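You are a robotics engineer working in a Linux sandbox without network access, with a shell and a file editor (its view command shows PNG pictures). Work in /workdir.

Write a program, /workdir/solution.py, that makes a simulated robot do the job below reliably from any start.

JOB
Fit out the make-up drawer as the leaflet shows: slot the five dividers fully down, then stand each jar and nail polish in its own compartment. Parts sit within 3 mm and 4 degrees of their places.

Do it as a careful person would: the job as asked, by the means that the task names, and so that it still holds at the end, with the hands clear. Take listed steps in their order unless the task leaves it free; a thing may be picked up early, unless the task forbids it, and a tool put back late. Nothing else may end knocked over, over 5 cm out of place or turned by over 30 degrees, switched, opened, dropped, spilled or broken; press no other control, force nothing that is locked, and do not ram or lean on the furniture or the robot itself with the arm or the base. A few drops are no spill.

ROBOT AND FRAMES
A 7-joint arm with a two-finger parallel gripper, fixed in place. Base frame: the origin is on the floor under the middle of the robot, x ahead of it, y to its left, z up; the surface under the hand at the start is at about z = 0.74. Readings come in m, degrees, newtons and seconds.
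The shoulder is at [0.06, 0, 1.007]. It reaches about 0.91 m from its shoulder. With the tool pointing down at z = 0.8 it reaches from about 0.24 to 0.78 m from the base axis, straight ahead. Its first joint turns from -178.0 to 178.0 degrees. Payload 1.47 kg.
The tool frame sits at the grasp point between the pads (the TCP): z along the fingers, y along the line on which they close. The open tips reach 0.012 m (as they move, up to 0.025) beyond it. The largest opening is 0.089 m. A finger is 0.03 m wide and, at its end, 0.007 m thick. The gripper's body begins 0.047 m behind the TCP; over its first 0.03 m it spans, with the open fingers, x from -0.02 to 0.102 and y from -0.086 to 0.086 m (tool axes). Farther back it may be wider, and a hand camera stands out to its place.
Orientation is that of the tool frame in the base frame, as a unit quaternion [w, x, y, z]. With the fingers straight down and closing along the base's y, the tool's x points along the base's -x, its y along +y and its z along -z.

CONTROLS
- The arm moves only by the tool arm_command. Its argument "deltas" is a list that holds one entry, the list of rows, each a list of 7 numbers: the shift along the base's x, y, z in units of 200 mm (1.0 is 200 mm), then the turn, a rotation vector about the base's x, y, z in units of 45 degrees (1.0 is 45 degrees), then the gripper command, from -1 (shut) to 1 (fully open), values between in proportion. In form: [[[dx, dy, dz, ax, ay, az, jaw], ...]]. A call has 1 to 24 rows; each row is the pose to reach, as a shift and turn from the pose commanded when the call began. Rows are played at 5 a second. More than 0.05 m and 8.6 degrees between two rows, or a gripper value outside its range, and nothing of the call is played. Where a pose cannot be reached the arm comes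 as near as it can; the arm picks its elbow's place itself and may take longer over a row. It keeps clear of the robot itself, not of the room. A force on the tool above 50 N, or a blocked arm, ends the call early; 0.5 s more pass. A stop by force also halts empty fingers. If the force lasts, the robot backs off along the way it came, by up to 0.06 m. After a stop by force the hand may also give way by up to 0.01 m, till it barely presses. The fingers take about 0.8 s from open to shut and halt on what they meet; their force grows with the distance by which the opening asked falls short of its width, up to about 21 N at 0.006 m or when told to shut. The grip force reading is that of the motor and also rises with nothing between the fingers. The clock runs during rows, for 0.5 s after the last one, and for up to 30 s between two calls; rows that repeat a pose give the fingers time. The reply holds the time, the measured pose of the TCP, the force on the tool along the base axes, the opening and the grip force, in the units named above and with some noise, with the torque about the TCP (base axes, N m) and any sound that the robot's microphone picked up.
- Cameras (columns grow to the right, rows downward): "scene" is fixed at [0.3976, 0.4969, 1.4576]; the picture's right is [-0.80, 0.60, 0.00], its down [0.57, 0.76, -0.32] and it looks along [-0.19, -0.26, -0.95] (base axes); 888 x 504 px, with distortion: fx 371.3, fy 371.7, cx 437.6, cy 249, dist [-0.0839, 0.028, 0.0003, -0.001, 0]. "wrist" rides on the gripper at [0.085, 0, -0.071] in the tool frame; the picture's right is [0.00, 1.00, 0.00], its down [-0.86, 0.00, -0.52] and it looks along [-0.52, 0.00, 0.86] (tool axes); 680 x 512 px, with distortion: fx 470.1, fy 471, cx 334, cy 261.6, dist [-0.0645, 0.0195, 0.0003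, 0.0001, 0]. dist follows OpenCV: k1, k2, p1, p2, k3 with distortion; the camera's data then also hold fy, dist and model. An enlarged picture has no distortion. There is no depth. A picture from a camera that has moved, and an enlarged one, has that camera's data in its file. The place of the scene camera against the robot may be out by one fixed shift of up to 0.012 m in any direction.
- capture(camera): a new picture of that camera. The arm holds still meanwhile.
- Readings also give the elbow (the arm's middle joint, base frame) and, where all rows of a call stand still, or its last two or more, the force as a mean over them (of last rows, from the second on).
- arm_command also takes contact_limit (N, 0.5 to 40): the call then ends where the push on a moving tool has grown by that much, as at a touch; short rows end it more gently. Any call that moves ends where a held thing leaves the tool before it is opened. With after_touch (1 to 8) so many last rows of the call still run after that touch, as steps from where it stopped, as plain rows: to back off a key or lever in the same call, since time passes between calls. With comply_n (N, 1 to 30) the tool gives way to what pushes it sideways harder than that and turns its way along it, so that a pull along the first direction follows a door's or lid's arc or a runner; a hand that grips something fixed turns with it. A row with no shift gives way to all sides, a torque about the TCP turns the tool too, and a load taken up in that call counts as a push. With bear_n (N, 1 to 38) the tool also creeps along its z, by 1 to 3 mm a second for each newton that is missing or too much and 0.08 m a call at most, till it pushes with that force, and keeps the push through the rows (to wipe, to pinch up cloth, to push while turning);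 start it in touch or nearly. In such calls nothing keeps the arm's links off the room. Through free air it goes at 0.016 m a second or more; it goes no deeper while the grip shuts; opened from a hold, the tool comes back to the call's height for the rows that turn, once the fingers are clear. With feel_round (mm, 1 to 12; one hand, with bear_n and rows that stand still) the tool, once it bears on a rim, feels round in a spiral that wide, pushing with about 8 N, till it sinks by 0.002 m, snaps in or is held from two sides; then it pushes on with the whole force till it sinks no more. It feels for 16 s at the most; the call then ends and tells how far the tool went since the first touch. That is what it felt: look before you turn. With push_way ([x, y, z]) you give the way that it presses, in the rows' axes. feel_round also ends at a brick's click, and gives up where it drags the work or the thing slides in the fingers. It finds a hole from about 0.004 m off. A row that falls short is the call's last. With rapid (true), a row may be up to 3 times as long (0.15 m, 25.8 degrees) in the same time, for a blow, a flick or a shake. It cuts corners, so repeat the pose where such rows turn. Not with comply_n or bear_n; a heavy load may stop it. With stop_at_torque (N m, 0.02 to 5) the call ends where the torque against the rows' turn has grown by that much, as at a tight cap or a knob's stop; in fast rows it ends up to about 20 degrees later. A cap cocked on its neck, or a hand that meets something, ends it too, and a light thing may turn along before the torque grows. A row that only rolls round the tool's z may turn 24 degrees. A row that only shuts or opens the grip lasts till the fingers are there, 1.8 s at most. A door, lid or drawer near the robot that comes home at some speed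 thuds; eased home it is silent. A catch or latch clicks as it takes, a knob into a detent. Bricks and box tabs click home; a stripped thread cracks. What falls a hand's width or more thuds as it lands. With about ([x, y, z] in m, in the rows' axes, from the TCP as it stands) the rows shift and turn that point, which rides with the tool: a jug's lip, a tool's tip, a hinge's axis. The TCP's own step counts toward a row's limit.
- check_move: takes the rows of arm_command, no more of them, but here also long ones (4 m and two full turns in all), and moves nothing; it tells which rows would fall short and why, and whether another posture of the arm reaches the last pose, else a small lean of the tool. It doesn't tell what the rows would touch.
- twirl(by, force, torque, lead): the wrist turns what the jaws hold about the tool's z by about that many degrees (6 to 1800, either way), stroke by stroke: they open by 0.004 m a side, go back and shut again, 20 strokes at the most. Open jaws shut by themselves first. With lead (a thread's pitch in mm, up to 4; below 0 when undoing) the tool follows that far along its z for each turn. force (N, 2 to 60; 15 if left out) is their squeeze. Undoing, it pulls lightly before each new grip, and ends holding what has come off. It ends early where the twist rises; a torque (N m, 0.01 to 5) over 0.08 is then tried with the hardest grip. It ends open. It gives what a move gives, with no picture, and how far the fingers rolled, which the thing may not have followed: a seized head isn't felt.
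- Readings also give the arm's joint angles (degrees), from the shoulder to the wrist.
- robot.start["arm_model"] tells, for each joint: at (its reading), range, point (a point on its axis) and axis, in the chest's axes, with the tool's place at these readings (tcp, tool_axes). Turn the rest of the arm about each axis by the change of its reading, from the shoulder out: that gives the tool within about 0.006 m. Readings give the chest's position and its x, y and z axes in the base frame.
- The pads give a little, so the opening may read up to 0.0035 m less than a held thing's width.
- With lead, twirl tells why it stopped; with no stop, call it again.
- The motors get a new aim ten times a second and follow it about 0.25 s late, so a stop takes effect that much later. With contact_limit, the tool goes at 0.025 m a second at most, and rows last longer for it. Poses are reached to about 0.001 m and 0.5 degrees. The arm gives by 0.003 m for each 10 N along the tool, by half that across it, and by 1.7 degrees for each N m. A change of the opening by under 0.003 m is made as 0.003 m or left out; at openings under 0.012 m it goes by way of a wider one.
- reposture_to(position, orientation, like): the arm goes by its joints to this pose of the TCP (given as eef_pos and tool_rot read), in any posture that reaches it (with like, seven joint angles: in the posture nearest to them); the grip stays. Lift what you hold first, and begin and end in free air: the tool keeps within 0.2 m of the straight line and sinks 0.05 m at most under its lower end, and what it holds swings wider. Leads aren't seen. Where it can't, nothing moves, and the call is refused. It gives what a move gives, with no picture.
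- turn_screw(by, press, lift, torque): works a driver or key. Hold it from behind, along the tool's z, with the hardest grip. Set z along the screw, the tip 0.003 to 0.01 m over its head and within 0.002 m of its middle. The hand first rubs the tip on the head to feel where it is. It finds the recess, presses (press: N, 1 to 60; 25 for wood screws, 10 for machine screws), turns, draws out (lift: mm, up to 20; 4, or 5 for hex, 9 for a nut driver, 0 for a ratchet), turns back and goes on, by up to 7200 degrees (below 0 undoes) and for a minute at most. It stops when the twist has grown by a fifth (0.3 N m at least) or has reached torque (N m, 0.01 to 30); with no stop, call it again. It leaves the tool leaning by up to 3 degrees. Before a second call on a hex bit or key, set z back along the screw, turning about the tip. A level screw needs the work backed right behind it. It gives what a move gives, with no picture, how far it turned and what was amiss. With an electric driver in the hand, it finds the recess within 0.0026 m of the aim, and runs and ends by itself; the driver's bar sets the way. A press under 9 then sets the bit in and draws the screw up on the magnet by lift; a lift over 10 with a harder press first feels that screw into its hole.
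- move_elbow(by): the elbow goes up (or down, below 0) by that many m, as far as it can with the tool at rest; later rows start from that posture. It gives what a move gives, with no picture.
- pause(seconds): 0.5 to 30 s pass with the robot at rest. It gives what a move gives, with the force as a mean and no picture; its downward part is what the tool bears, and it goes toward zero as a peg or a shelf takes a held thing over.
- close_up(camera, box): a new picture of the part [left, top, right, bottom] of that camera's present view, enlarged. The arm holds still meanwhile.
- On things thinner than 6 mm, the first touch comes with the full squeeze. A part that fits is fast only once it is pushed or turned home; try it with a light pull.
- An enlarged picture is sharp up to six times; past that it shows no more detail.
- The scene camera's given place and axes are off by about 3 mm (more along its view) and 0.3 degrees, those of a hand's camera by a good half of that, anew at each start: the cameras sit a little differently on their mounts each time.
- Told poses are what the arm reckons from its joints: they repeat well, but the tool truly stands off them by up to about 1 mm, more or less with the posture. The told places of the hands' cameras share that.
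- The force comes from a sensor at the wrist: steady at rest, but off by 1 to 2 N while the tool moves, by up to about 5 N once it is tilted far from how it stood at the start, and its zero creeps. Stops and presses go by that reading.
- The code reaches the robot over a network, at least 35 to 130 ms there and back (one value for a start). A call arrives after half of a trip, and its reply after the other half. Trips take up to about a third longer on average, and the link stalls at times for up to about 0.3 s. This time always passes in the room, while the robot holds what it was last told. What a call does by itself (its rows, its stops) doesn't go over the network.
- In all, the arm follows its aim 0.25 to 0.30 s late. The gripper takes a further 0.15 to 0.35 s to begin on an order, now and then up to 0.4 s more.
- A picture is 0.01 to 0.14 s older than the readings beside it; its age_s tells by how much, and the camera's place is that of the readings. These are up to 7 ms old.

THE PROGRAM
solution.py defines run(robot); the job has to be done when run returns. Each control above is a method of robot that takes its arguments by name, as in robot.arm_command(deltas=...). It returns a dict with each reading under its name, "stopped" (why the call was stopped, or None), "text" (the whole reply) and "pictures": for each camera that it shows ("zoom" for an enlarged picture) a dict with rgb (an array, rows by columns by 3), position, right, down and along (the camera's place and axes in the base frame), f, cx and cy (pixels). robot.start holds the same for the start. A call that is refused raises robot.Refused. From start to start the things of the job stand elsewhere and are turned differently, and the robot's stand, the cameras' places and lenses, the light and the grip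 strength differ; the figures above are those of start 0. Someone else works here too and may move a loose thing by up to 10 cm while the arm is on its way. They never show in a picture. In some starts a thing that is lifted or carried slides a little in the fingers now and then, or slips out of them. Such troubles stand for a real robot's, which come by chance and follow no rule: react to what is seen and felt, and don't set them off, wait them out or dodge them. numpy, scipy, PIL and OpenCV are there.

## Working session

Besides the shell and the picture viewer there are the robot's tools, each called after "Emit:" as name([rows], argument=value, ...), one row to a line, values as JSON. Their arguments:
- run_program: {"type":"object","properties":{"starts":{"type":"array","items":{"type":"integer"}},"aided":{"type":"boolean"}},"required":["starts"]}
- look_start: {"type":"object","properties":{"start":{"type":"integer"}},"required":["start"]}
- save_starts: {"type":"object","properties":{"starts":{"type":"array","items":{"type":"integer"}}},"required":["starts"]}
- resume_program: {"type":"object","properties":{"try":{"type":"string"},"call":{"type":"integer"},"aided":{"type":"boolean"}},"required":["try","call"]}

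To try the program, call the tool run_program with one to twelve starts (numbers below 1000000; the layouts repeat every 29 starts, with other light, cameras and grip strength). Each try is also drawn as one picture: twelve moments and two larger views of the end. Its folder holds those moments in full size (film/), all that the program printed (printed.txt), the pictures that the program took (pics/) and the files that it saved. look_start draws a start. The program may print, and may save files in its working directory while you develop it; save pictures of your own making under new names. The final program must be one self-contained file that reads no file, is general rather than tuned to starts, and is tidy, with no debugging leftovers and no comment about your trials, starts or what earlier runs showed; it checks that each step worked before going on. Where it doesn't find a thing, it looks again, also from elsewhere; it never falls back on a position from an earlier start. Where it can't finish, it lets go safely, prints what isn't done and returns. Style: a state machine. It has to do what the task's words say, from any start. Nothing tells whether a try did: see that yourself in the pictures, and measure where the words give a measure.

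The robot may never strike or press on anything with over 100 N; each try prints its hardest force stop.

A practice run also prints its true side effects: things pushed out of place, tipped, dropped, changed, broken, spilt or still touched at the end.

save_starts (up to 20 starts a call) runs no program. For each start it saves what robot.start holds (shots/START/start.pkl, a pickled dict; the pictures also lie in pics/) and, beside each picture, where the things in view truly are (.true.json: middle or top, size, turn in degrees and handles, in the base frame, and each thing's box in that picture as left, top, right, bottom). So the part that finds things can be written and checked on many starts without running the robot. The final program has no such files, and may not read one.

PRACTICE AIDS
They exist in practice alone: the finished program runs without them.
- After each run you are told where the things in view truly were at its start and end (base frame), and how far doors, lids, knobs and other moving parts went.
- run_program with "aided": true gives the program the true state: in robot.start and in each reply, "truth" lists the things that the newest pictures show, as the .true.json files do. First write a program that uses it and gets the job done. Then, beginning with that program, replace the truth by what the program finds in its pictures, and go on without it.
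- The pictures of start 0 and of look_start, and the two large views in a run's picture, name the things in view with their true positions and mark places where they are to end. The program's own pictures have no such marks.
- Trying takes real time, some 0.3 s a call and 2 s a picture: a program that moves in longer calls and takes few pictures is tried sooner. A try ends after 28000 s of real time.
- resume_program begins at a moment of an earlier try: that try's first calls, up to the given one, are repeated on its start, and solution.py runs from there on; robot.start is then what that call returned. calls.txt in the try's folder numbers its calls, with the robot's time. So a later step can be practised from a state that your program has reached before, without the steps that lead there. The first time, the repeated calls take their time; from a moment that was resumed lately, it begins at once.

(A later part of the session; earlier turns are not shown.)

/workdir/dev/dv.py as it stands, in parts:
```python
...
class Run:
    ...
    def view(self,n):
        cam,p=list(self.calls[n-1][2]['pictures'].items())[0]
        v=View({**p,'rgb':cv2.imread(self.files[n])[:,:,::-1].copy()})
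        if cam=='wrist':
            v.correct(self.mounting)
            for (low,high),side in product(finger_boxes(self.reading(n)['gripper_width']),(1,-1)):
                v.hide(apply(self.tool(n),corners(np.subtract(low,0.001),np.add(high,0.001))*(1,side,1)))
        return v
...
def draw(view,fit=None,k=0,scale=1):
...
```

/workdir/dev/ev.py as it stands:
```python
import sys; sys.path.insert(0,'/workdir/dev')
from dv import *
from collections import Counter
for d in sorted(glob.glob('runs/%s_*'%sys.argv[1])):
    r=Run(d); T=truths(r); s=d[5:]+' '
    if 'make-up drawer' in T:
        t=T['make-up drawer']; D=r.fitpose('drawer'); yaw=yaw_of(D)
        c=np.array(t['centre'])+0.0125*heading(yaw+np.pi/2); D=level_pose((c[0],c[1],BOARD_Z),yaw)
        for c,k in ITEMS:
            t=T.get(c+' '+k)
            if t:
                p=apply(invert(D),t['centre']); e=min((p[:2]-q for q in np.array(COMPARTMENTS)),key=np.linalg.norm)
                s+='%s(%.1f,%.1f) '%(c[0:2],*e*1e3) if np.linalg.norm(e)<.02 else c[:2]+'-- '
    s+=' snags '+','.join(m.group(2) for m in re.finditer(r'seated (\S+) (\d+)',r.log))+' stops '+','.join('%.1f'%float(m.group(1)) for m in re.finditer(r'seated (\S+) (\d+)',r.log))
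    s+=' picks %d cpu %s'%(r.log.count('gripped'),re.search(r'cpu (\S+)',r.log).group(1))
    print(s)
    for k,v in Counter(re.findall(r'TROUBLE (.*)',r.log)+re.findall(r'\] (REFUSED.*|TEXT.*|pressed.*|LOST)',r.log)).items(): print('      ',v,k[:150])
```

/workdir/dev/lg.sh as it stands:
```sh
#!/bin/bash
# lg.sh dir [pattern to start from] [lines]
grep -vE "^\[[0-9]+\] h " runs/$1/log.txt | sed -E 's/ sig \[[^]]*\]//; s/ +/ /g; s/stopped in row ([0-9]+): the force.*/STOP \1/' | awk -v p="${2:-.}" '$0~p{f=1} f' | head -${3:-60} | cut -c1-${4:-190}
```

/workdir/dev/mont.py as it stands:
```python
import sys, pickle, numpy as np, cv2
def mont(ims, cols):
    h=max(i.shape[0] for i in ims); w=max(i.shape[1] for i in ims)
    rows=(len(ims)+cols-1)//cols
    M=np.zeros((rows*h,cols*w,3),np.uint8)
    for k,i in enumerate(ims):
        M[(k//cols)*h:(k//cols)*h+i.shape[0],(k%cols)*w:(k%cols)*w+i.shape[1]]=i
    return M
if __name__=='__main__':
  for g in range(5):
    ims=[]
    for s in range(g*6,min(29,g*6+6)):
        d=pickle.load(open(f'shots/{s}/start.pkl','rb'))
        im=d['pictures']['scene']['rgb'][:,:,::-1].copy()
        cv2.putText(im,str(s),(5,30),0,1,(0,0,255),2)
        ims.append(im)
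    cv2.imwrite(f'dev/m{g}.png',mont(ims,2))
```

Emit:
run_program(starts=[174,177,183,186,192,194,197,202], aided=true)

```text
start 174: the program ran to its end; ended at 428 s after 308 calls; force stops 0; side effects: none; picture: runs/016_start174/film.png
truly, at the start (base frame, m): make-up drawer middle [0.214, 0.509, 0.788], turned -47.0 degrees; long divider middle [-0.016, 0.74, 0.769], turned 43.0 degrees; long divider middle [0.008, 0.715, 0.769], turned 43.0 degrees; short divider middle [0.031, 0.69, 0.769], turned 43.0 degrees; short divider middle [0.054, 0.665, 0.769], turned 43.0 degrees; short divider middle [0.077, 0.64, 0.769], turned 43.0 degrees; pink jar middle [0.479, 0.303, 0.777], turned 40.0 degrees; blue jar middle [0.154, 0.311, 0.777], turned -79.0 degrees; yellow jar middle [0.296, 0.149, 0.777], turned 49.0 degrees; red nail polish middle [0.391, 0.39, 0.779], turned 173.0 degrees; purple nail polish middle [0.566, 0.465, 0.758], turned -48.0 degrees; teal nail polish middle [0.341, 0.311, 0.779], turned 175.0 degrees
truly, at the end (base frame, m): make-up drawer middle [0.214, 0.509, 0.788], turned -47.0 degrees; long divider middle [0.2, 0.496, 0.775], turned 133.0 degrees; long divider middle [0.246, 0.54, 0.775], turned 133.0 degrees; short divider middle [0.178, 0.565, 0.775], turned 43.0 degrees; short divider middle [0.223, 0.518, 0.775], turned 43.0 degrees; short divider middle [0.091, 0.626, 0.76], turned 42.0 degrees; pink jar middle [0.479, 0.303, 0.777], turned 40.0 degrees; blue jar middle [0.154, 0.311, 0.777], turned -79.0 degrees; yellow jar middle [0.296, 0.149, 0.777], turned 49.0 degrees; red nail polish middle [0.391, 0.39, 0.779], turned 173.0 degrees; purple nail polish middle [0.566, 0.465,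 0.758], turned -48.0 degrees; teal nail polish middle [0.341, 0.311, 0.779], turned 175.0 degrees; green work board middle [0.207, 0.502, 0.751], turned -47.0 degrees; drawer leaflet middle [0.433, 0.746, 0.873], turned -37.0 degrees
Not done: short divider, pink jar, yellow jar, blue jar, teal nail polish, purple nail polish, red nail polish - stopped in row 4: the held thing left the tool; the commanded pose is now the measured one

start 177: the program ran to its end; ended at 1045 s after 696 calls; force stops 0; side effects: none; picture: runs/016_start177/film.png
truly, at the start (base frame, m): make-up drawer middle [0.29, 0.431, 0.788], turned -45.0 degrees; long divider middle [0.053, 0.654, 0.769], turned 45.0 degrees; long divider middle [0.077, 0.63, 0.769], turned 45.0 degrees; short divider middle [0.101, 0.606, 0.769], turned 45.0 degrees; short divider middle [0.125, 0.582, 0.769], turned 45.0 degrees; short divider middle [0.149, 0.558, 0.769], turned 45.0 degrees; pink jar middle [0.512, 0.173, 0.777], turned -64.0 degrees; blue jar middle [0.421, 0.09, 0.777], turned 103.0 degrees; yellow jar middle [0.653, 0.281, 0.774], turned 113.0 degrees; red nail polish middle [0.467, 0.279, 0.779], turned 9.0 degrees; purple nail polish middle [0.548, 0.479, 0.757], turned -47.0 degrees; teal nail polish middle [0.339, 0.199, 0.779], turned -118.0 degrees; green work board middle [0.283, 0.424, 0.751], turned -45.0 degrees; purple t-shirt middle [-0.056, 0.803, 0.773], its own corners (two of the hem, then the upper outer ends) [[0.0, 0.779, 0.741], [-0.069, 0.781, 0.741], [-0.123, 0.886, 0.744], [-0.049, 0.849, 0.741]], the middle of its top edge [-0.043, 0.833, 0.802], 18% lying open
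truly, at the end (base frame, m): make-up drawer middle [0.29, 0.431, 0.788], turned -45.0 degrees; long divider middle [0.276, 0.418, 0.775], turned 135.0 degrees; long divider middle [0.321, 0.463, 0.775], turned 135.0 degrees; short divider middle [0.253, 0.486, 0.775], turned 45.0 degrees; short divider middle [0.299, 0.441, 0.775], turned 45.0 degrees; short divider middle [0.345, 0.394, 0.775], turned 45.0 degrees; pink jar middle [0.273, 0.555, 0.783], turned 12.0 degrees; blue jar middle [0.319, 0.508, 0.783], turned 164.0 degrees; yellow jar middle [0.413, 0.416, 0.783], turned 146.0 degrees; red nail polish middle [0.185, 0.464, 0.785], turned 24.0 degrees; purple nail polish middle [0.321, 0.418, 0.785], turned -150.0 degrees; teal nail polish middle [0.322, 0.328, 0.785], turned -102.0 degrees; green work board middle [0.283, 0.424, 0.751], turned -45.0 degrees
The drawer is fitted out.

start 183: the program ran to its end; ended at 957 s after 663 calls; force stops 0; side effects: none; picture: runs/016_start183/film.png
truly, at the start (base frame, m): make-up drawer middle [0.29, 0.502, 0.788], turned -45.0 degrees; long divider middle [0.053, 0.725, 0.769], turned 45.0 degrees; long divider middle [0.077, 0.701, 0.769], turned 45.0 degrees; short divider middle [0.101, 0.677, 0.769], turned 45.0 degrees; short divider middle [0.125, 0.653, 0.769], turned 45.0 degrees; short divider middle [0.149, 0.629, 0.769], turned 45.0 degrees; pink jar middle [0.675, 0.318, 0.764], turned -130.0 degrees; blue jar middle [0.376, 0.126, 0.774], turned 141.0 degrees; yellow jar middle [0.474, 0.199, 0.777], turned -37.0 degrees; red nail polish middle [0.421, 0.317, 0.779], turned 73.0 degrees; purple nail polish middle [0.561, 0.41, 0.779], turned 130.0 degrees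; teal nail polish middle [0.461, 0.362, 0.779], turned 29.0 degrees
truly, at the end (base frame, m): make-up drawer middle [0.29, 0.503, 0.788], turned -45.0 degrees; long divider middle [0.276, 0.489, 0.775], turned 135.0 degrees; long divider middle [0.321, 0.534, 0.775], turned 135.0 degrees; short divider middle [0.252, 0.557, 0.775], turned 45.0 degrees; short divider middle [0.298, 0.511, 0.775], turned 45.0 degrees; short divider middle [0.344, 0.465, 0.775], turned 45.0 degrees; pink jar middle [0.274, 0.626, 0.783], turned -140.0 degrees; blue jar middle [0.32, 0.579, 0.783], turned -25.0 degrees; yellow jar middle [0.413, 0.488, 0.783], turned -67.0 degrees; red nail polish middle [0.184, 0.535, 0.785], turned 73.0 degrees; purple nail polish middle [0.322, 0.489, 0.785], turned 129.0 degrees; teal nail polish middle [0.322, 0.398, 0.785], turned 29.0 degrees; green work board middle [0.283, 0.495, 0.751], turned -45.0 degrees; drawer leaflet middle [0.49, 0.737, 0.873], turned -39.0 degrees
The drawer is fitted out.

start 186: the program ran to its end; ended at 1018 s after 685 calls; force stops 0; side effects: none; picture: runs/016_start186/film.png
truly, at the start (base frame, m): make-up drawer middle [0.354, 0.377, 0.788], turned -46.0 degrees; long divider middle [0.12, 0.603, 0.769], turned 44.0 degrees; long divider middle [0.144, 0.579, 0.769], turned 44.0 degrees; short divider middle [0.168, 0.554, 0.769], turned 44.0 degrees; short divider middle [0.191, 0.53, 0.769], turned 44.0 degrees; short divider middle [0.215, 0.506, 0.769], turned 44.0 degrees; pink jar middle [0.408, 0.026, 0.773], turned -152.0 degrees; blue jar middle [0.657, 0.112, 0.764], turned 40.0 degrees; yellow jar middle [0.722, 0.176, 0.764], turned 48.0 degrees; red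 nail polish middle [0.634, 0.317, 0.779], turned 4.0 degrees; purple nail polish middle [0.467, 0.173, 0.779], turned -162.0 degrees; teal nail polish middle [0.529, 0.211, 0.779], turned 54.0 degrees; folded teal t-shirt middle [0.737, -0.016, 0.771], turned -44.0 degrees; folded teal t-shirt middle [0.74, -0.007, 0.75], turned -46.0 degrees
truly, at the end (base frame, m): make-up drawer middle [0.354, 0.377, 0.788], turned -46.0 degrees; long divider middle [0.34, 0.364, 0.775], turned 134.0 degrees; long divider middle [0.386, 0.408, 0.775], turned 134.0 degrees; short divider middle [0.318, 0.433, 0.775], turned 44.0 degrees; short divider middle [0.362, 0.386, 0.775], turned 44.0 degrees; short divider middle [0.408, 0.339, 0.775], turned 44.0 degrees; pink jar middle [0.34, 0.499, 0.783], turned -103.0 degrees; blue jar middle [0.386, 0.452, 0.783], turned 160.0 degrees; yellow jar middle [0.477, 0.36, 0.783], turned 139.0 degrees; red nail polish middle [0.249, 0.412, 0.785], turned 17.0 degrees; purple nail polish middle [0.385, 0.362, 0.785], turned -148.0 degrees; teal nail polish middle [0.385, 0.273, 0.785], turned 67.0 degrees; green work board middle [0.347, 0.37, 0.751], turned -46.0 degrees; drawer leaflet middle [0.556, 0.635, 0.873], turned -38.0 degrees
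The drawer is fitted out.

start 192: the program ran to its end; ended at 203 s after 145 calls; force stops 0; side effects: none; picture: runs/016_start192/film.png
truly, at the start (base frame, m): make-up drawer middle [0.331, 0.457, 0.788], turned -45.0 degrees; long divider middle [0.093, 0.678, 0.769], turned 45.0 degrees; long divider middle [0.117, 0.654, 0.769], turned 45.0 degrees; short divider middle [0.141, 0.631, 0.769], turned 45.0 degrees; short divider middle [0.165, 0.607, 0.769], turned 45.0 degrees; short divider middle [0.19, 0.583, 0.769], turned 45.0 degrees; pink jar middle [0.63, 0.28, 0.777], turned -161.0 degrees; blue jar middle [0.5, 0.142, 0.777], turned 29.0 degrees; yellow jar middle [0.506, 0.256, 0.777], turned -127.0 degrees; red nail polish middle [0.545, 0.349, 0.779], turned 175.0 degrees; purple nail polish middle [0.629, 0.462, 0.757], turned 128.0 degrees; teal nail polish middle [0.389, 0.231, 0.779], turned 93.0 degrees; green work board middle [0.324, 0.45, 0.751], turned -45.0 degrees
truly, at the end (base frame, m): make-up drawer middle [0.331, 0.457, 0.788], turned -45.0 degrees; long divider middle [0.318, 0.444, 0.775], turned 135.0 degrees; long divider middle [0.362, 0.488, 0.775], turned 135.0 degrees; short divider middle [0.141, 0.631, 0.769], turned 45.0 degrees; short divider middle [0.165, 0.607, 0.769], turned 45.0 degrees; short divider middle [0.19, 0.583, 0.769], turned 45.0 degrees; pink jar middle [0.63, 0.28, 0.777], turned -161.0 degrees; blue jar middle [0.5, 0.142, 0.777], turned 29.0 degrees; yellow jar middle [0.506, 0.256, 0.777], turned -127.0 degrees; red nail polish middle [0.545, 0.349, 0.779], turned 175.0 degrees; purple nail polish middle [0.629, 0.462, 0.757], turned 128.0 degrees; teal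 nail polish middle [0.389, 0.231, 0.779], turned 93.0 degrees; green work board middle [0.324, 0.45, 0.751], turned -45.0 degrees; drawer leaflet middle [0.561, 0.699, 0.873], turned -46.0 degrees
Not done: short divider, short divider, short divider, pink jar, yellow jar, blue jar, teal nail polish, purple nail polish, red nail polish -

start 194: the program ran to its end; ended at 1083 s after 745 calls; force stops 0; side effects: none; picture: runs/016_start194/film.png
truly, at the start (base frame, m): make-up drawer middle [0.283, 0.429, 0.788], turned -46.0 degrees; long divider middle [0.05, 0.656, 0.769], turned 44.0 degrees; long divider middle [0.073, 0.631, 0.769], turned 44.0 degrees; short divider middle [0.097, 0.607, 0.769], turned 44.0 degrees; short divider middle [0.121, 0.583, 0.769], turned 44.0 degrees; short divider middle [0.144, 0.558, 0.769], turned 44.0 degrees; pink jar middle [0.624, 0.34, 0.774], turned 2.0 degrees; blue jar middle [0.4, 0.108, 0.777], turned -149.0 degrees; yellow jar middle [0.491, 0.124, 0.774], turned 104.0 degrees; red nail polish middle [0.466, 0.275, 0.779], turned 60.0 degrees; purple nail polish middle [0.38, 0.231, 0.779], turned 97.0 degrees; teal nail polish middle [0.501, 0.51, 0.757], turned -44.0 degrees; green work board middle [0.276, 0.422, 0.751], turned -46.0 degrees; drawer leaflet middle [0.533, 0.653, 0.873], turned -40.0 degrees
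truly, at the end (base frame, m): make-up drawer middle [0.283, 0.429, 0.788], turned -46.0 degrees; long divider middle [0.269, 0.416, 0.775], turned 134.0 degrees; long divider middle [0.315, 0.46, 0.775], turned 134.0 degrees; short divider middle [0.247, 0.485, 0.775], turned 44.0 degrees; short divider middle [0.292, 0.438, 0.775], turned 44.0 degrees; short divider middle [0.336, 0.391, 0.775], turned 44.0 degrees; pink jar middle [0.269, 0.553, 0.783], turned 50.0 degrees; blue jar middle [0.314, 0.505, 0.783], turned -91.0 degrees; yellow jar middle [0.405, 0.412, 0.783], turned 137.0 degrees; red nail polish middle [0.179, 0.465, 0.785], turned 74.0 degrees; purple nail polish middle [0.313, 0.414, 0.785], turned 110.0 degrees; teal nail polish middle [0.313, 0.323, 0.785], turned -121.0 degrees; green work board middle [0.276, 0.422, 0.751], turned -46.0 degrees
The drawer is fitted out.

start 197: the program ran to its end; ended at 965 s after 695 calls; force stops 0; side effects: none; picture: runs/016_start197/film.png
truly, at the start (base frame, m): make-up drawer middle [0.184, 0.538, 0.788], turned -46.0 degrees; long divider middle [-0.049, 0.765, 0.769], turned 44.0 degrees; long divider middle [-0.025, 0.741, 0.769], turned 44.0 degrees; short divider middle [-0.001, 0.716, 0.769], turned 44.0 degrees; short divider middle [0.022, 0.692, 0.769], turned 44.0 degrees; short divider middle [0.046, 0.667, 0.769], turned 44.0 degrees; pink jar middle [0.459, 0.43, 0.777], turned -89.0 degrees; blue jar middle [0.289, 0.221, 0.777], turned 70.0 degrees; yellow jar middle [0.39, 0.26, 0.777], turned -98.0 degrees; red nail polish middle [0.468, 0.561, 0.757], turned -42.0 degrees; purple nail polish middle [0.323, 0.412, 0.779], turned 149.0 degrees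; teal nail polish middle [0.304, 0.319, 0.779], turned 109.0 degrees; folded teal t-shirt middle [0.56, 0.16, 0.771], turned -44.0 degrees; folded teal t-shirt middle [0.563, 0.17, 0.75], turned -46.0 degrees; green work board middle [0.177, 0.531, 0.751], turned -46.0 degrees
truly, at the end (base frame, m): make-up drawer middle [0.184, 0.538, 0.788], turned -46.0 degrees; long divider middle [0.17, 0.525, 0.775], turned 134.0 degrees; long divider middle [0.216, 0.569, 0.775], turned 134.0 degrees; short divider middle [0.148, 0.594, 0.775], turned 44.0 degrees; short divider middle [0.193, 0.547, 0.775], turned 44.0 degrees; short divider middle [0.238, 0.5, 0.775], turned 44.0 degrees; pink jar middle [0.17, 0.661, 0.783], turned -45.0 degrees; blue jar middle [0.215, 0.615, 0.783], turned 99.0 degrees; yellow jar middle [0.306, 0.522, 0.783], turned -144.0 degrees; red nail polish middle [0.079, 0.573, 0.785], turned -77.0 degrees; purple nail polish middle [0.215, 0.525, 0.785], turned 89.0 degrees; teal nail polish middle [0.215, 0.433, 0.785], turned 93.0 degrees; green work board middle [0.177, 0.531, 0.751], turned -46.0 degrees; drawer leaflet middle [0.371, 0.811, 0.873], turned -50.0 degrees
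The drawer is fitted out.

start 202: the program ran to its end; ended at 986 s after 682 calls; force stops 0; side effects: none; picture: runs/016_start202/film.png
truly, at the start (base frame, m): make-up drawer middle [0.238, 0.486, 0.788], turned -46.0 degrees; long divider middle [0.005, 0.713, 0.769], turned 44.0 degrees; long divider middle [0.028, 0.689, 0.769], turned 44.0 degrees; short divider middle [0.052, 0.664, 0.769], turned 44.0 degrees; short divider middle [0.075, 0.64, 0.769], turned 44.0 degrees; short divider middle [0.099, 0.615, 0.769], turned 44.0 degrees; pink jar middle [0.327, 0.13, 0.777], turned -60.0 degrees; blue jar middle [0.176, 0.289, 0.777], turned -144.0 degrees; yellow jar middle [0.525, 0.203, 0.764], turned -143.0 degrees; red nail polish middle [0.43, 0.395, 0.779], turned -70.0 degrees; purple nail polish middle [0.466, 0.487, 0.779], turned -180.0 degrees; teal nail polish middle [0.319, 0.265, 0.779], turned -46.0 degrees; green work board middle [0.23, 0.479, 0.751], turned -46.0 degrees
truly, at the end (base frame, m): make-up drawer middle [0.238, 0.486, 0.788], turned -46.0 degrees; long divider middle [0.223, 0.473, 0.775], turned 134.0 degrees; long divider middle [0.269, 0.518, 0.775], turned 134.0 degrees; short divider middle [0.201, 0.542, 0.775], turned 44.0 degrees; short divider middle [0.246, 0.495, 0.775], turned 44.0 degrees; short divider middle [0.291, 0.448, 0.775], turned 44.0 degrees; pink jar middle [0.224, 0.61, 0.783], turned -1.0 degrees; blue jar middle [0.269, 0.563, 0.783], turned -143.0 degrees; yellow jar middle [0.359, 0.469, 0.783], turned -57.0 degrees; red nail polish middle [0.133, 0.522, 0.785], turned -70.0 degrees; purple nail polish middle [0.269, 0.471, 0.785], turned 178.0 degrees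; teal nail polish middle [0.269, 0.381, 0.785], turned -47.0 degrees; green work board middle [0.23, 0.479, 0.751], turned -46.0 degrees; drawer leaflet middle [0.454, 0.725, 0.873], turned -46.0 degrees
The drawer is fitted out.
```

```bash
cd /workdir; python3 dev/ev.py 016; grep -h "placed" runs/016_start177/log.txt | sed -E 's/Fit.*sup ([0-9.]+).*\) /\1 /'; dev/lg.sh 016_start174 'left the tool' 12; tail -8 runs/016_start192/log.txt | cut -c1-200; python3 - <<'EOF'
import sys; sys.path.insert(0,'dev')
from dv import *
ims=[]
for d,k in (('174',3),('192',3)):
    r=Run('runs/016_start'+d); ims+=[draw(r.view(n)) for n in sorted(r.files)[-k:]]
cv2.imwrite('dev/m0.png',cv2.resize(mont(ims,3),None,fx=.8,fy=.8,interpolation=cv2.INTER_AREA))
EOF
```

```text
016_start174 pi-- ye-- bl-- te-- pu-- re--  snags 2,0,0,1 stops 2.0,2.6,-0.4,-0.2 picks 5 cpu 11.23
       1 pick_divider stopped in row 4: the held thing left the tool; the commanded pose is now the measured one
       1 pressed [0.5167 0.5167 0.4167]
       1 pressed [0.5167 0.6167 0.4167]
       1 LOST
016_start177 pi(-1.8,0.2) ye(0.5,-0.2) bl(-1.0,-0.9) te(-2.3,0.2) pu(-1.3,0.0) re(-0.4,0.7)  snags 2,2,0,0,3 stops -0.4,-0.2,-0.1,0.2,-0.3 picks 17 cpu 36.55
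016_start183 pi(-0.8,-0.3) ye(0.1,0.4) bl(-0.0,-1.0) te(-0.6,-0.6) pu(0.0,0.2) re(-0.1,-1.3)  snags 1,1,0,0,0 stops -0.5,-0.1,0.3,0.8,-0.4 picks 14 cpu 37.37
       2 pick_item the fingers met something
016_start186 pi(0.1,-1.3) ye(0.2,0.6) bl(0.8,-0.9) te(-1.2,1.0) pu(-0.2,-0.6) re(-0.7,-0.1)  snags 0,1,0,1,1 stops 4.2,-0.1,0.0,0.2,-0.3 picks 16 cpu 31.68
       1 carry_item stopped in row 5: the held thing left the tool; the commanded pose is now the measured one
       1 find_item the yellow jar has moved
       1 pressed [-0.2833 -0.2833 -0.2833]
016_start192 pi-- ye-- bl-- te-- pu-- re--  snags 0,1 stops 0.3,0.1 picks 2 cpu 9.787
       1 LOST
016_start194 pi(-1.1,0.4) ye(-0.2,-0.4) bl(-0.4,-0.8) te(-0.6,-1.4) pu(-0.8,-1.5) re(-0.8,1.6)  snags 1,1,0,3,1 stops -0.9,0.5,0.3,-0.7,-0.3 picks 18 cpu 39.74
       2 carry_item the arm fell short
       2 REFUSED reposture_to it found no way there; nothing moved
       1 TEXT out of reach, approached as far as the arm can: row 1 (row 1: the arm would meet the robot's body; short by 0.007 m and 0.0 degrees)
       1 TEXT out of reach, approached as far as the arm can: row 1 (row 1: the arm would meet the robot's body; short by 0.016 m and 0.0 degrees)
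       1 TEXT out of reach, approached as far as the arm can: row 5 (row 5: joint 1, 5 at its end (1 is at the shoulder); short by 0.001 m and 4.0 degrees)
       1 TEXT out of reach, approached as far as the arm can: row 2 (row 2: joint 1, 5 at its end (1 is at the shoulder); short by 0.004 m and 5.0 degrees)
016_start197 pi(-0.7,-0.7) ye(-1.3,0.7) bl(-1.4,-0.2) te(-0.4,0.4) pu(-1.6,0.8) re(-0.6,-0.3)  snags 0,0,2,0,3 stops 0.8,-0.5,0.1,0.3,-0.1 picks 15 cpu 34.17
       1 find_divider stopped in row 6: the arm was blocked (arm near the robot's body); the commanded pose is now the measured one
016_start202 pi(-1.1,0.4) ye(-0.9,-1.1) bl(-1.1,-0.1) te(-0.6,-0.0) pu(-0.1,-0.7) re(-1.5,0.9)  snags 0,1,0,3,0 stops -0.1,-0.2,-0.7,0.4,-0.3 picks 16 cpu 33.83
       1 carry_item stopped in row 7: the held thing left the tool; the commanded pose is now the measured one
       1 find_item the yellow jar has moved
[360] placed pink jar 0.84 [-0.0018  0.0003  0.    ]
[379] placed pink jar 0.84 [-0.0016 -0.0011  0.    ]
[398] placed pink jar 0.83 [-0.0016 -0.0016  0.    ]
[417] placed pink jar 0.85 [-0.002  -0.0008  0.    ]
[477] placed yellow jar 0.96 [0.0012 0.0001 0.    ]
[507] placed blue jar 0.92 [-0.0014 -0.0006  0.    ]
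[540] placed teal nail polish 0.95 [-0.001   0.0006  0.    ]
[642] placed purple nail polish 0.81 [-0.001 -0.     0.   ]
[671] placed red nail polish 0.96 [ 0.0003 -0.0001  0.    ]
[675] placed pink jar 0.84 [-0.002  -0.0008  0.    ]
[679] placed yellow jar 0.95 [0.0011 0.0001 0.    ]
[683] placed blue jar 0.89 [-0.0014 -0.0006  0.    ]
[687] placed teal nail polish 0.97 [-0.0009  0.0007  0.    ]
[691] placed purple nail polish 0.83 [-0.0005  0.0006  0.    ]
[695] placed red nail polish 0.95 [ 0.0003 -0.0002  0.    ]
[300] STOP arm_command stopped in row 4: the held thing left the tool; the commanded pose is now the measured one
[300] TROUBLE pick_divider stopped in row 4: the held thing left the tool; the commanded pose is now the measured one
[300] == recover short divider
[301] == find_divider short divider
[304] divider Fit([ 77.7 638.9 769. ] yaw 42.30 tilt 0.00 sup 0.40 n 19)
[304] LOST
[308] == withdraw short divider
[308] cpu 11.23
[133] h -3.5 [-0.7  0.7  5.1] [-0.05 -0.22  0.  ]
[134] h -7 [-1.5  3.6 10.3] [-0.12 -0.18 -0.01]
[135] seated 0.1282 1 [0.6404 0.0638 0.    ]
[137] == find_divider short divider
[141] divider Fit([142.3 629.4 769.3] yaw 45.39 tilt 0.00 sup 0.69 n 33 sig [0.27 0.12 0.48 0.2  0.1  0.1 ])
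[141] LOST
[145] == withdraw short divider
[145] cpu 9.787
```

View /workdir/dev/m0.png

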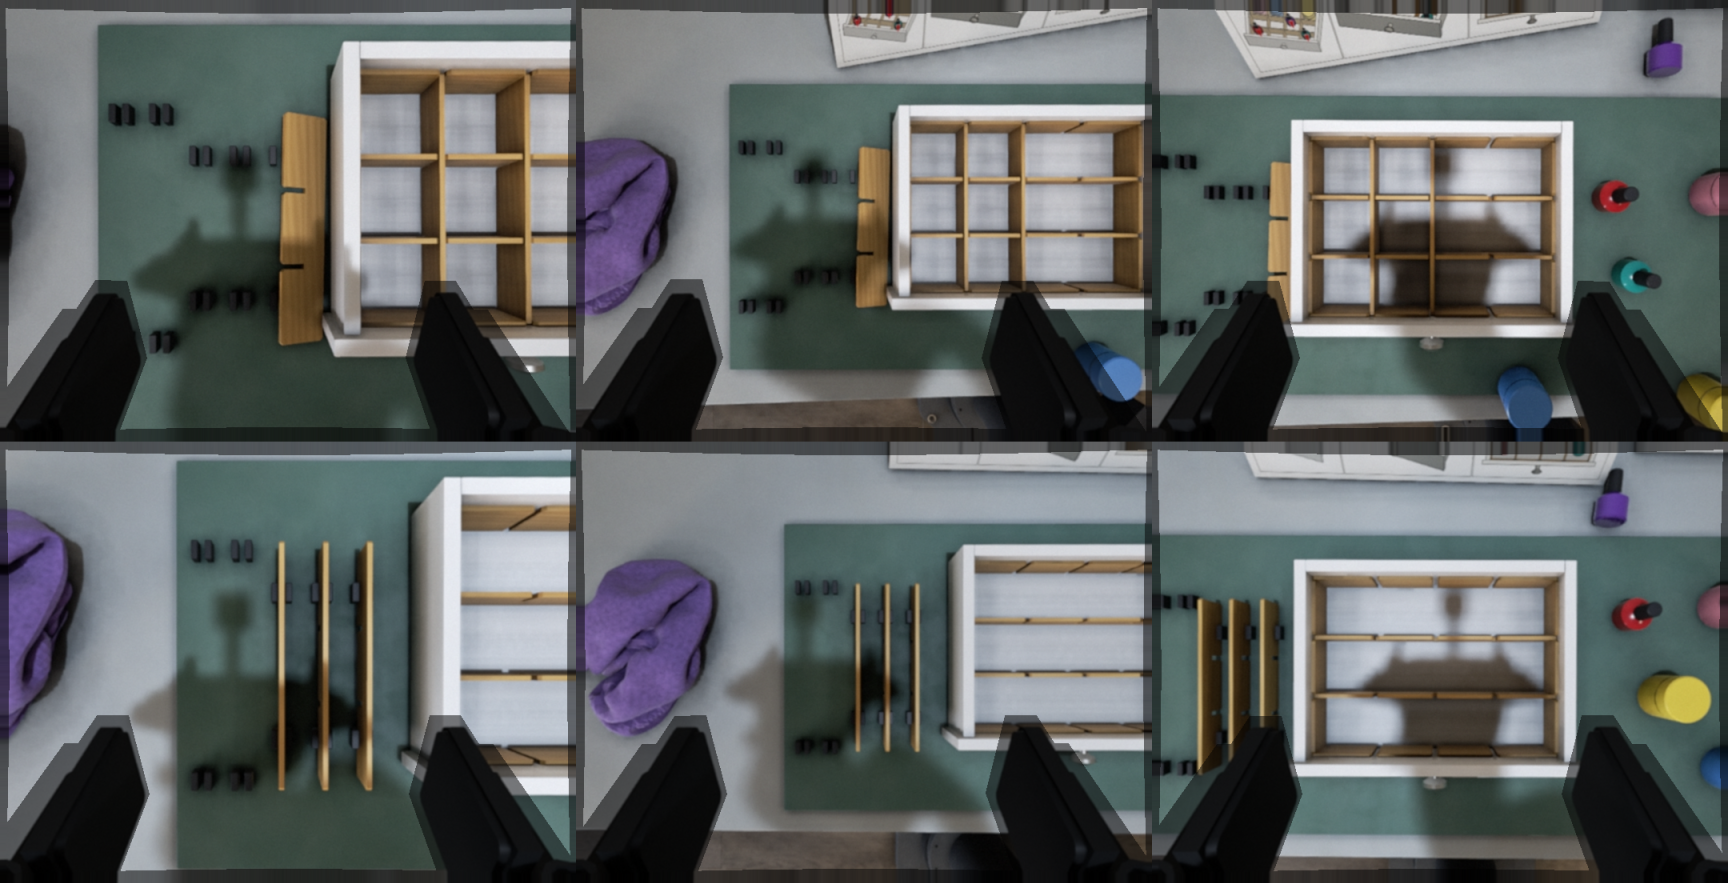

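```bash
cd /workdir; dev/lg.sh 016_start177 'survey_items' 44 200 | grep -v "locate .* Fit.*xx" | tail -34; echo; dev/lg.sh 016_start183 'find_item pink' 28 200; echo; grep -B8 -A3 -m1 REFUSED runs/016_start194/log.txt | cut -c1-220
```

```text
[335] == plan_move pink jar
[335] move True P([500.7 168.9 814.7] yaw 15.00 tilt 180.0) P([272. 542.9 820.7] yaw 90.29 tilt 180.0) 0.071 [-10.6252 -2.847 65.7264] 0 False
[335] == pick_item pink jar
[339] hover Fit([511. 171.8 749. ] yaw -0.00 tilt 0.00 sup 0.77 n 38)
[339] refined P([511.1 171.8 749. ] yaw -0.00 tilt 0.0)
[343] gripped R([500.3 169. 814.9] F[0.4, 0.3, -0.1] T[-0.06, 0.06, 0.0] w48.0 ff27.5 )
[344] == carry_item pink jar
[348] drawer Fit([298.4 440.1 749.4] yaw -44.82 tilt 0.13 sup 0.85 n 128)
[350] == set_item pink jar
[353] set P([273.8 554.4 755.3] yaw -45.00 tilt 0.2) [-0.2217 0.5598 0.3427] R([273.8 543.6 821.1] F[0.5, 0.0, 0.4] T[0.04, 0.06, 0.0] w48.0 ff28.0 STOP 9
[355] == check_item pink jar
[360] drawer Fit([297.4 439.6 749.8] yaw -44.67 tilt 0.19 sup 0.89 n 124)
[360] placed pink jar Fit([271.7 554.8 755. ] yaw -44.67 tilt 0.00 sup 0.84 n 34) [-0.0018 0.0003 0. ]
[360] == plan_move pink jar
[360] move True P([271.7 543.8 823.8] yaw 90.33 tilt 180.0) P([272.8 542.3 823.7] yaw 90.33 tilt 180.0) 0.054 [ 7.7782 -7.7782 68.7264] 0 True
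[360] == pick_item pink jar
[368] gripped R([271.6 543.5 823.9] F[0.6, -0.1, 0.2] T[0.02, 0.11, 0.01] w48.0 ff27.6 )
[369] == set_item pink jar
[372] set P([272.7 553.7 755.4] yaw -44.59 tilt 0.4) [-0.0036 0.4066 0.3531] R([272.9 542.2 824. ] F[0.8, 0.0, 0.2] T[0.01, 0.1, 0.0] w48.0 ff27.2 STOP 9
[374] == check_item pink jar
[379] drawer Fit([297.5 439.5 749.6] yaw -44.65 tilt 0.20 sup 0.94 n 134)
[379] placed pink jar Fit([270.8 553.5 755. ] yaw -44.65 tilt 0.00 sup 0.84 n 33) [-0.0016 -0.0011 0. ]
[379] == plan_move pink jar
[379] move True P([270.9 542.5 820.8] yaw 90.35 tilt 180.0) P([272.9 542.2 820.7] yaw 90.35 tilt 180.0) 0.054 [ 7.7782 -7.7782 65.7264] 0 True
[379] == pick_item pink jar
[387] gripped R([271.5 542.7 821.7] F[0.6, -0.1, 0.0] T[0.03, 0.09, 0.0] w48.0 ff28.2 )
[388] == set_item pink jar
[391] set P([272.5 554.2 756.3] yaw -44.84 tilt 0.5) [-0.2923 0.9965 1.3226] R([273. 542.9 822. ] F[0.7, -0.1, 0.2] T[0.01, 0.09, 0.0] w48.0 ff27.5 STOP 8
[393] == check_item pink jar
[398] drawer Fit([297.4 439.4 749.6] yaw -44.70 tilt 0.17 sup 0.88 n 125)
[398] placed pink jar Fit([270.5 553.1 755. ] yaw -44.70 tilt 0.00 sup 0.83 n 34) [-0.0016 -0.0016 0. ]
[398] == plan_move pink jar
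[398] move True P([270.6 542.1 820.8] yaw 90.30 tilt 180.0) P([272.9 542.1 820.7] yaw 90.30 tilt 180.0) 0.054 [ 7.7782 -7.7782 65.7264] 0 True
[398] == pick_item pink jar

[319] == find_item pink jar
[329] locate pink jar Fit([652.2 335.1 762.6] yaw 140.58 tilt 86.60 sup 0.87 n 104)
[329] == plan_move pink jar
[329] move False P([677.8 309.7 777.5] yaw 145.99 tilt 151.9) P([491.6 274. 787. ] yaw 74.77 tilt 156.0) 0.071 [12.9949 3.482 36.8841] 66 False
[329] == pick_item pink jar
[336] hover Fit([653.3 335.7 764.5] yaw -41.34 tilt 90.01 sup 0.90 n 54)
[336] refined P([652.9 335.2 764.4] yaw -43.33 tilt 90.0)
[340] TROUBLE pick_item the fingers met something
[340] == recover pink jar
[341] == find_item pink jar
[351] locate pink jar Fit([652.2 336.1 764.3] yaw -40.35 tilt 92.43 sup 0.83 n 100)
[351] == plan_move pink jar
[351] move False P([679.2 309.2 777.5] yaw 146.78 tilt 151.9) P([509.4 291.6 787. ] yaw 75.40 tilt 156.0) 0.071 [12.9949 3.482 36.8841] 66 False
[351] == pick_item pink jar
[358] hover Fit([653.2 336. 764.5] yaw -38.33 tilt 90.00 sup 0.68 n 41)
[358] refined P([653. 335.7 764.5] yaw -41.91 tilt 90.0)
[362] TROUBLE pick_item the fingers met something
[362] == recover pink jar
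[363] == find_item yellow jar
[369] locate yellow jar Fit([473.2 198.9 749.3] yaw -99.92 tilt 0.10 sup 0.97 n 117)
[369] == plan_move yellow jar
[369] move True P([463.6 193.3 814.7] yaw 30.00 tilt 180.0) P([400.2 487.2 820.7] yaw 0.00 tilt 180.0) 0.071 [-9.5263 -5.5 65.7264] 0 False
[369] == pick_item yellow jar
[373] hover Fit([473.3 198.6 749. ] yaw -0.00 tilt 0.00 sup 0.89 n 39)
[373] refined P([473.2 198.7 749. ] yaw -0.00 tilt 0.0)
[377] gripped R([463.3 193.1 814.6] F[0.3, -0.7, 0.0] T[0.08, 0.03, 0.0] w48.6 ff27.4 )
[378] == carry_item yellow jar
[381] drawer Fit([298. 511.1 749.5] yaw -45.04 tilt 0.16 sup 0.91 n 136)

[540] locate teal nail polish Fit([  1.4 525.3 764.2] yaw 132.41 tilt 87.98 sup 0.69 n 165 sig [0.39 0.18 0.12 0.33 0.58 0.1 ])
[540] == plan_move teal nail polish
[540] move False P([ 23.  502.7 784.1] yaw -47.89 tilt 144.0) P([ 11.5 497.3 780.6] yaw 90.00 tilt 126.0) 0.0578 [17.1919 -0.     31.5929] 54 False
[540] == pick_item teal nail polish
[544] hover Fit([  2.3 522.  766.9] yaw -47.71 tilt 90.00 sup 0.42 n 35 sig [0.05 0.17 0.31 0.38 0.02 0.02])
[544] refined P([  1.8 526.2 766.8] yaw -48.30 tilt 90.0)
[548] gripped R([ 23.8 502.9 784.5] F[0.3, 0.9, 0.4] T[-0.11, 0.01, 0.05] w34.7 ff19.6 )
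[549] == carry_item teal nail polish
[551] REFUSED reposture_to it found no way there; nothing moved
[554] TEXT out of reach, approached as far as the arm can: row 1 (row 1: the arm would meet the robot's body; short by 0.007 m and 0.0 degrees)
[555] TEXT out of reach, approached as far as the arm can: row 1 (row 1: the arm would meet the robot's body; short by 0.016 m and 0.0 degrees)
[555] TROUBLE carry_item the arm fell short
```

```bash
cd /workdir; for s in 177 183 186 194 197 202; do echo $s $(grep -h "placed" runs/016_start$s/log.txt | head -n -6 | sed -E 's/.*placed (...).*\) \[ *(\S+) +(\S+).*/\1 \2 \3/' | awk '{printf "%s(%.1f,%.1f) ", $1,$2*1000,$3*1000}'); done; python3 - <<'EOF'
import sys; sys.path.insert(0,'dev')
from dv import *
r=Run('runs/016_start197')
for n,(name,kw,x) in enumerate(r.calls,1):
    if isinstance(x,dict) and 'blocked' in (x.get('stopped') or ''):
        for k in (n-1,n,n+3): print(k,r.calls[k-1][0],r.calls[k-1][2]['joint angles'],r.calls[k-1][2]['eef_pos'],r.calls[k-1][2]['elbow'],r.calls[k-1][2]['force'],np.round(r.calls[k-1][1].get('deltas',[[[0]]])[0][-1],2))
print(r.start['pictures']['scene']['position'])
EOF
```

```text
177 pin(-1.8,0.3) pin(-1.6,-1.1) pin(-1.6,-1.6) pin(-2.0,-0.8) yel(1.2,0.1) blu(-1.4,-0.6) tea(-1.0,0.6) pur(-1.0,-0.0) red(0.3,-0.1)
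183 yel(0.4,1.0) blu(-0.5,-0.0) tea(-0.7,-0.0) pur(0.2,0.3) red(-0.5,-0.4) pin(-0.8,0.7)
186 pin(0.6,-0.3) blu(1.2,-1.0) tea(-0.7,0.8) pur(0.0,-1.0) red(-0.7,-0.2) yel(1.0,0.3)
194 pin(-0.8,0.4) yel(-0.4,0.1) blu(-2.0,1.5) blu(-1.3,-0.6) pur(-0.6,-1.1) red(-0.3,1.2) tea(-0.1,-1.2)
197 pin(-2.0,0.1) pin(0.0,-1.3) yel(-0.8,0.6) blu(-1.5,-0.4) tea(0.4,0.1) pur(-0.6,-1.7) pur(-0.6,1.1) red(-0.8,-0.2)
202 pin(-1.4,-1.4) pin(-0.6,-0.8) blu(-0.7,-1.0) tea(0.4,0.2) pur(0.2,-0.7) red(-0.9,0.5) yel(-0.9,-0.7)
22 reposture_to [108.4, 29.1, 0.8, 83.1, -33.9, 58.6, 81.0] [-0.0672, 0.6547, 0.9746] [-0.0002, 0.1778, 1.237] [-0.3, 0.5, -0.1] [0]
23 arm_command [107.6, 46.4, 1.2, 55.8, -31.0, 67.1, 74.1] [-0.0731, 0.7214, 0.9725] [-0.0161, 0.2359, 1.1712] [-0.4, 0.5, -0.9] [-0.04  0.43  0.    0.    0.    0.    1.  ]
26 arm_command [107.6, 54.8, 1.4, 41.3, -30.2, 72.2, 70.9] [-0.0755, 0.7413, 0.9744] [-0.0228, 0.2569, 1.1331] [-0.3, 0.3, -0.2] [-0.04  0.43  0.    0.    0.    0.    1.  ]
[0.2201 0.6495 1.4571]
```

```bash
cd /workdir; ls; ls dev dev/src runs; wc -l dev/src/*; cat dev/build.sh
```

```text
__pycache__
dev
pics
runs
shots
solution.py
start0
dev:
a1.py
a2.py
a3.py
a4.py
a5.py
a6.py
a7.py
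a8.py
b1.py
b10.py
b11.py
b2.py
b3.py
b4.py
b5.py
b6.py
b7.py
b8.py
b9.py
build.sh
cases.py
data.py
dv.py
ev.py
kin0.py
lg.sh
lib0.py
m0.png
m1.png
m2.png
m3.png
m4.png
meas.py
mont.py
rect.py
sol.py
src
src_old
src_old2
src_old3
t1.py
t2.py
t3.py
t4.py
t5.py
t6.py
vis0.py
wrap.py
x1.py
x2.py
x3.py
xb.sh

dev/src:
p1_base.py
p2_vision.py
p3_find.py
p4_arm.py
p5_plan.py
p6_slot.py
p7_job.py

runs:
002_start1
004_start1
005_start16
006_start2
007_start2
008_start3
010_start16
011_start16
012_start0
012_start12
012_start16
012_start18
012_start20
012_start23
012_start28
012_start3
012_start5
012_start7
012_start8
012_start9
013_start0
013_start7
013_start9
014_start0
014_start7
014_start9
015_start116
015_start119
015_start125
015_start128
015_start134
015_start139
015_start144
015_start150
016_start174
016_start177
016_start183
016_start186
016_start192
016_start194
016_start197
016_start202
  261 dev/src/p1_base.py
  377 dev/src/p2_vision.py
  149 dev/src/p3_find.py
  283 dev/src/p4_arm.py
  171 dev/src/p5_plan.py
   77 dev/src/p6_slot.py
  502 dev/src/p7_job.py
 1820 total
#!/bin/bash
# build.sh [dev]: join the parts; with "dev" add the logging wrapper
cd /workdir
cat dev/src/p*.py > dev/sol.py
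cp dev/sol.py solution.py
if [ -n "$1" ]; then cat dev/wrap.py >> solution.py; fi
if [ -n "$2" ]; then cat "$2" >> solution.py; fi
python3 -m py_compile solution.py
```

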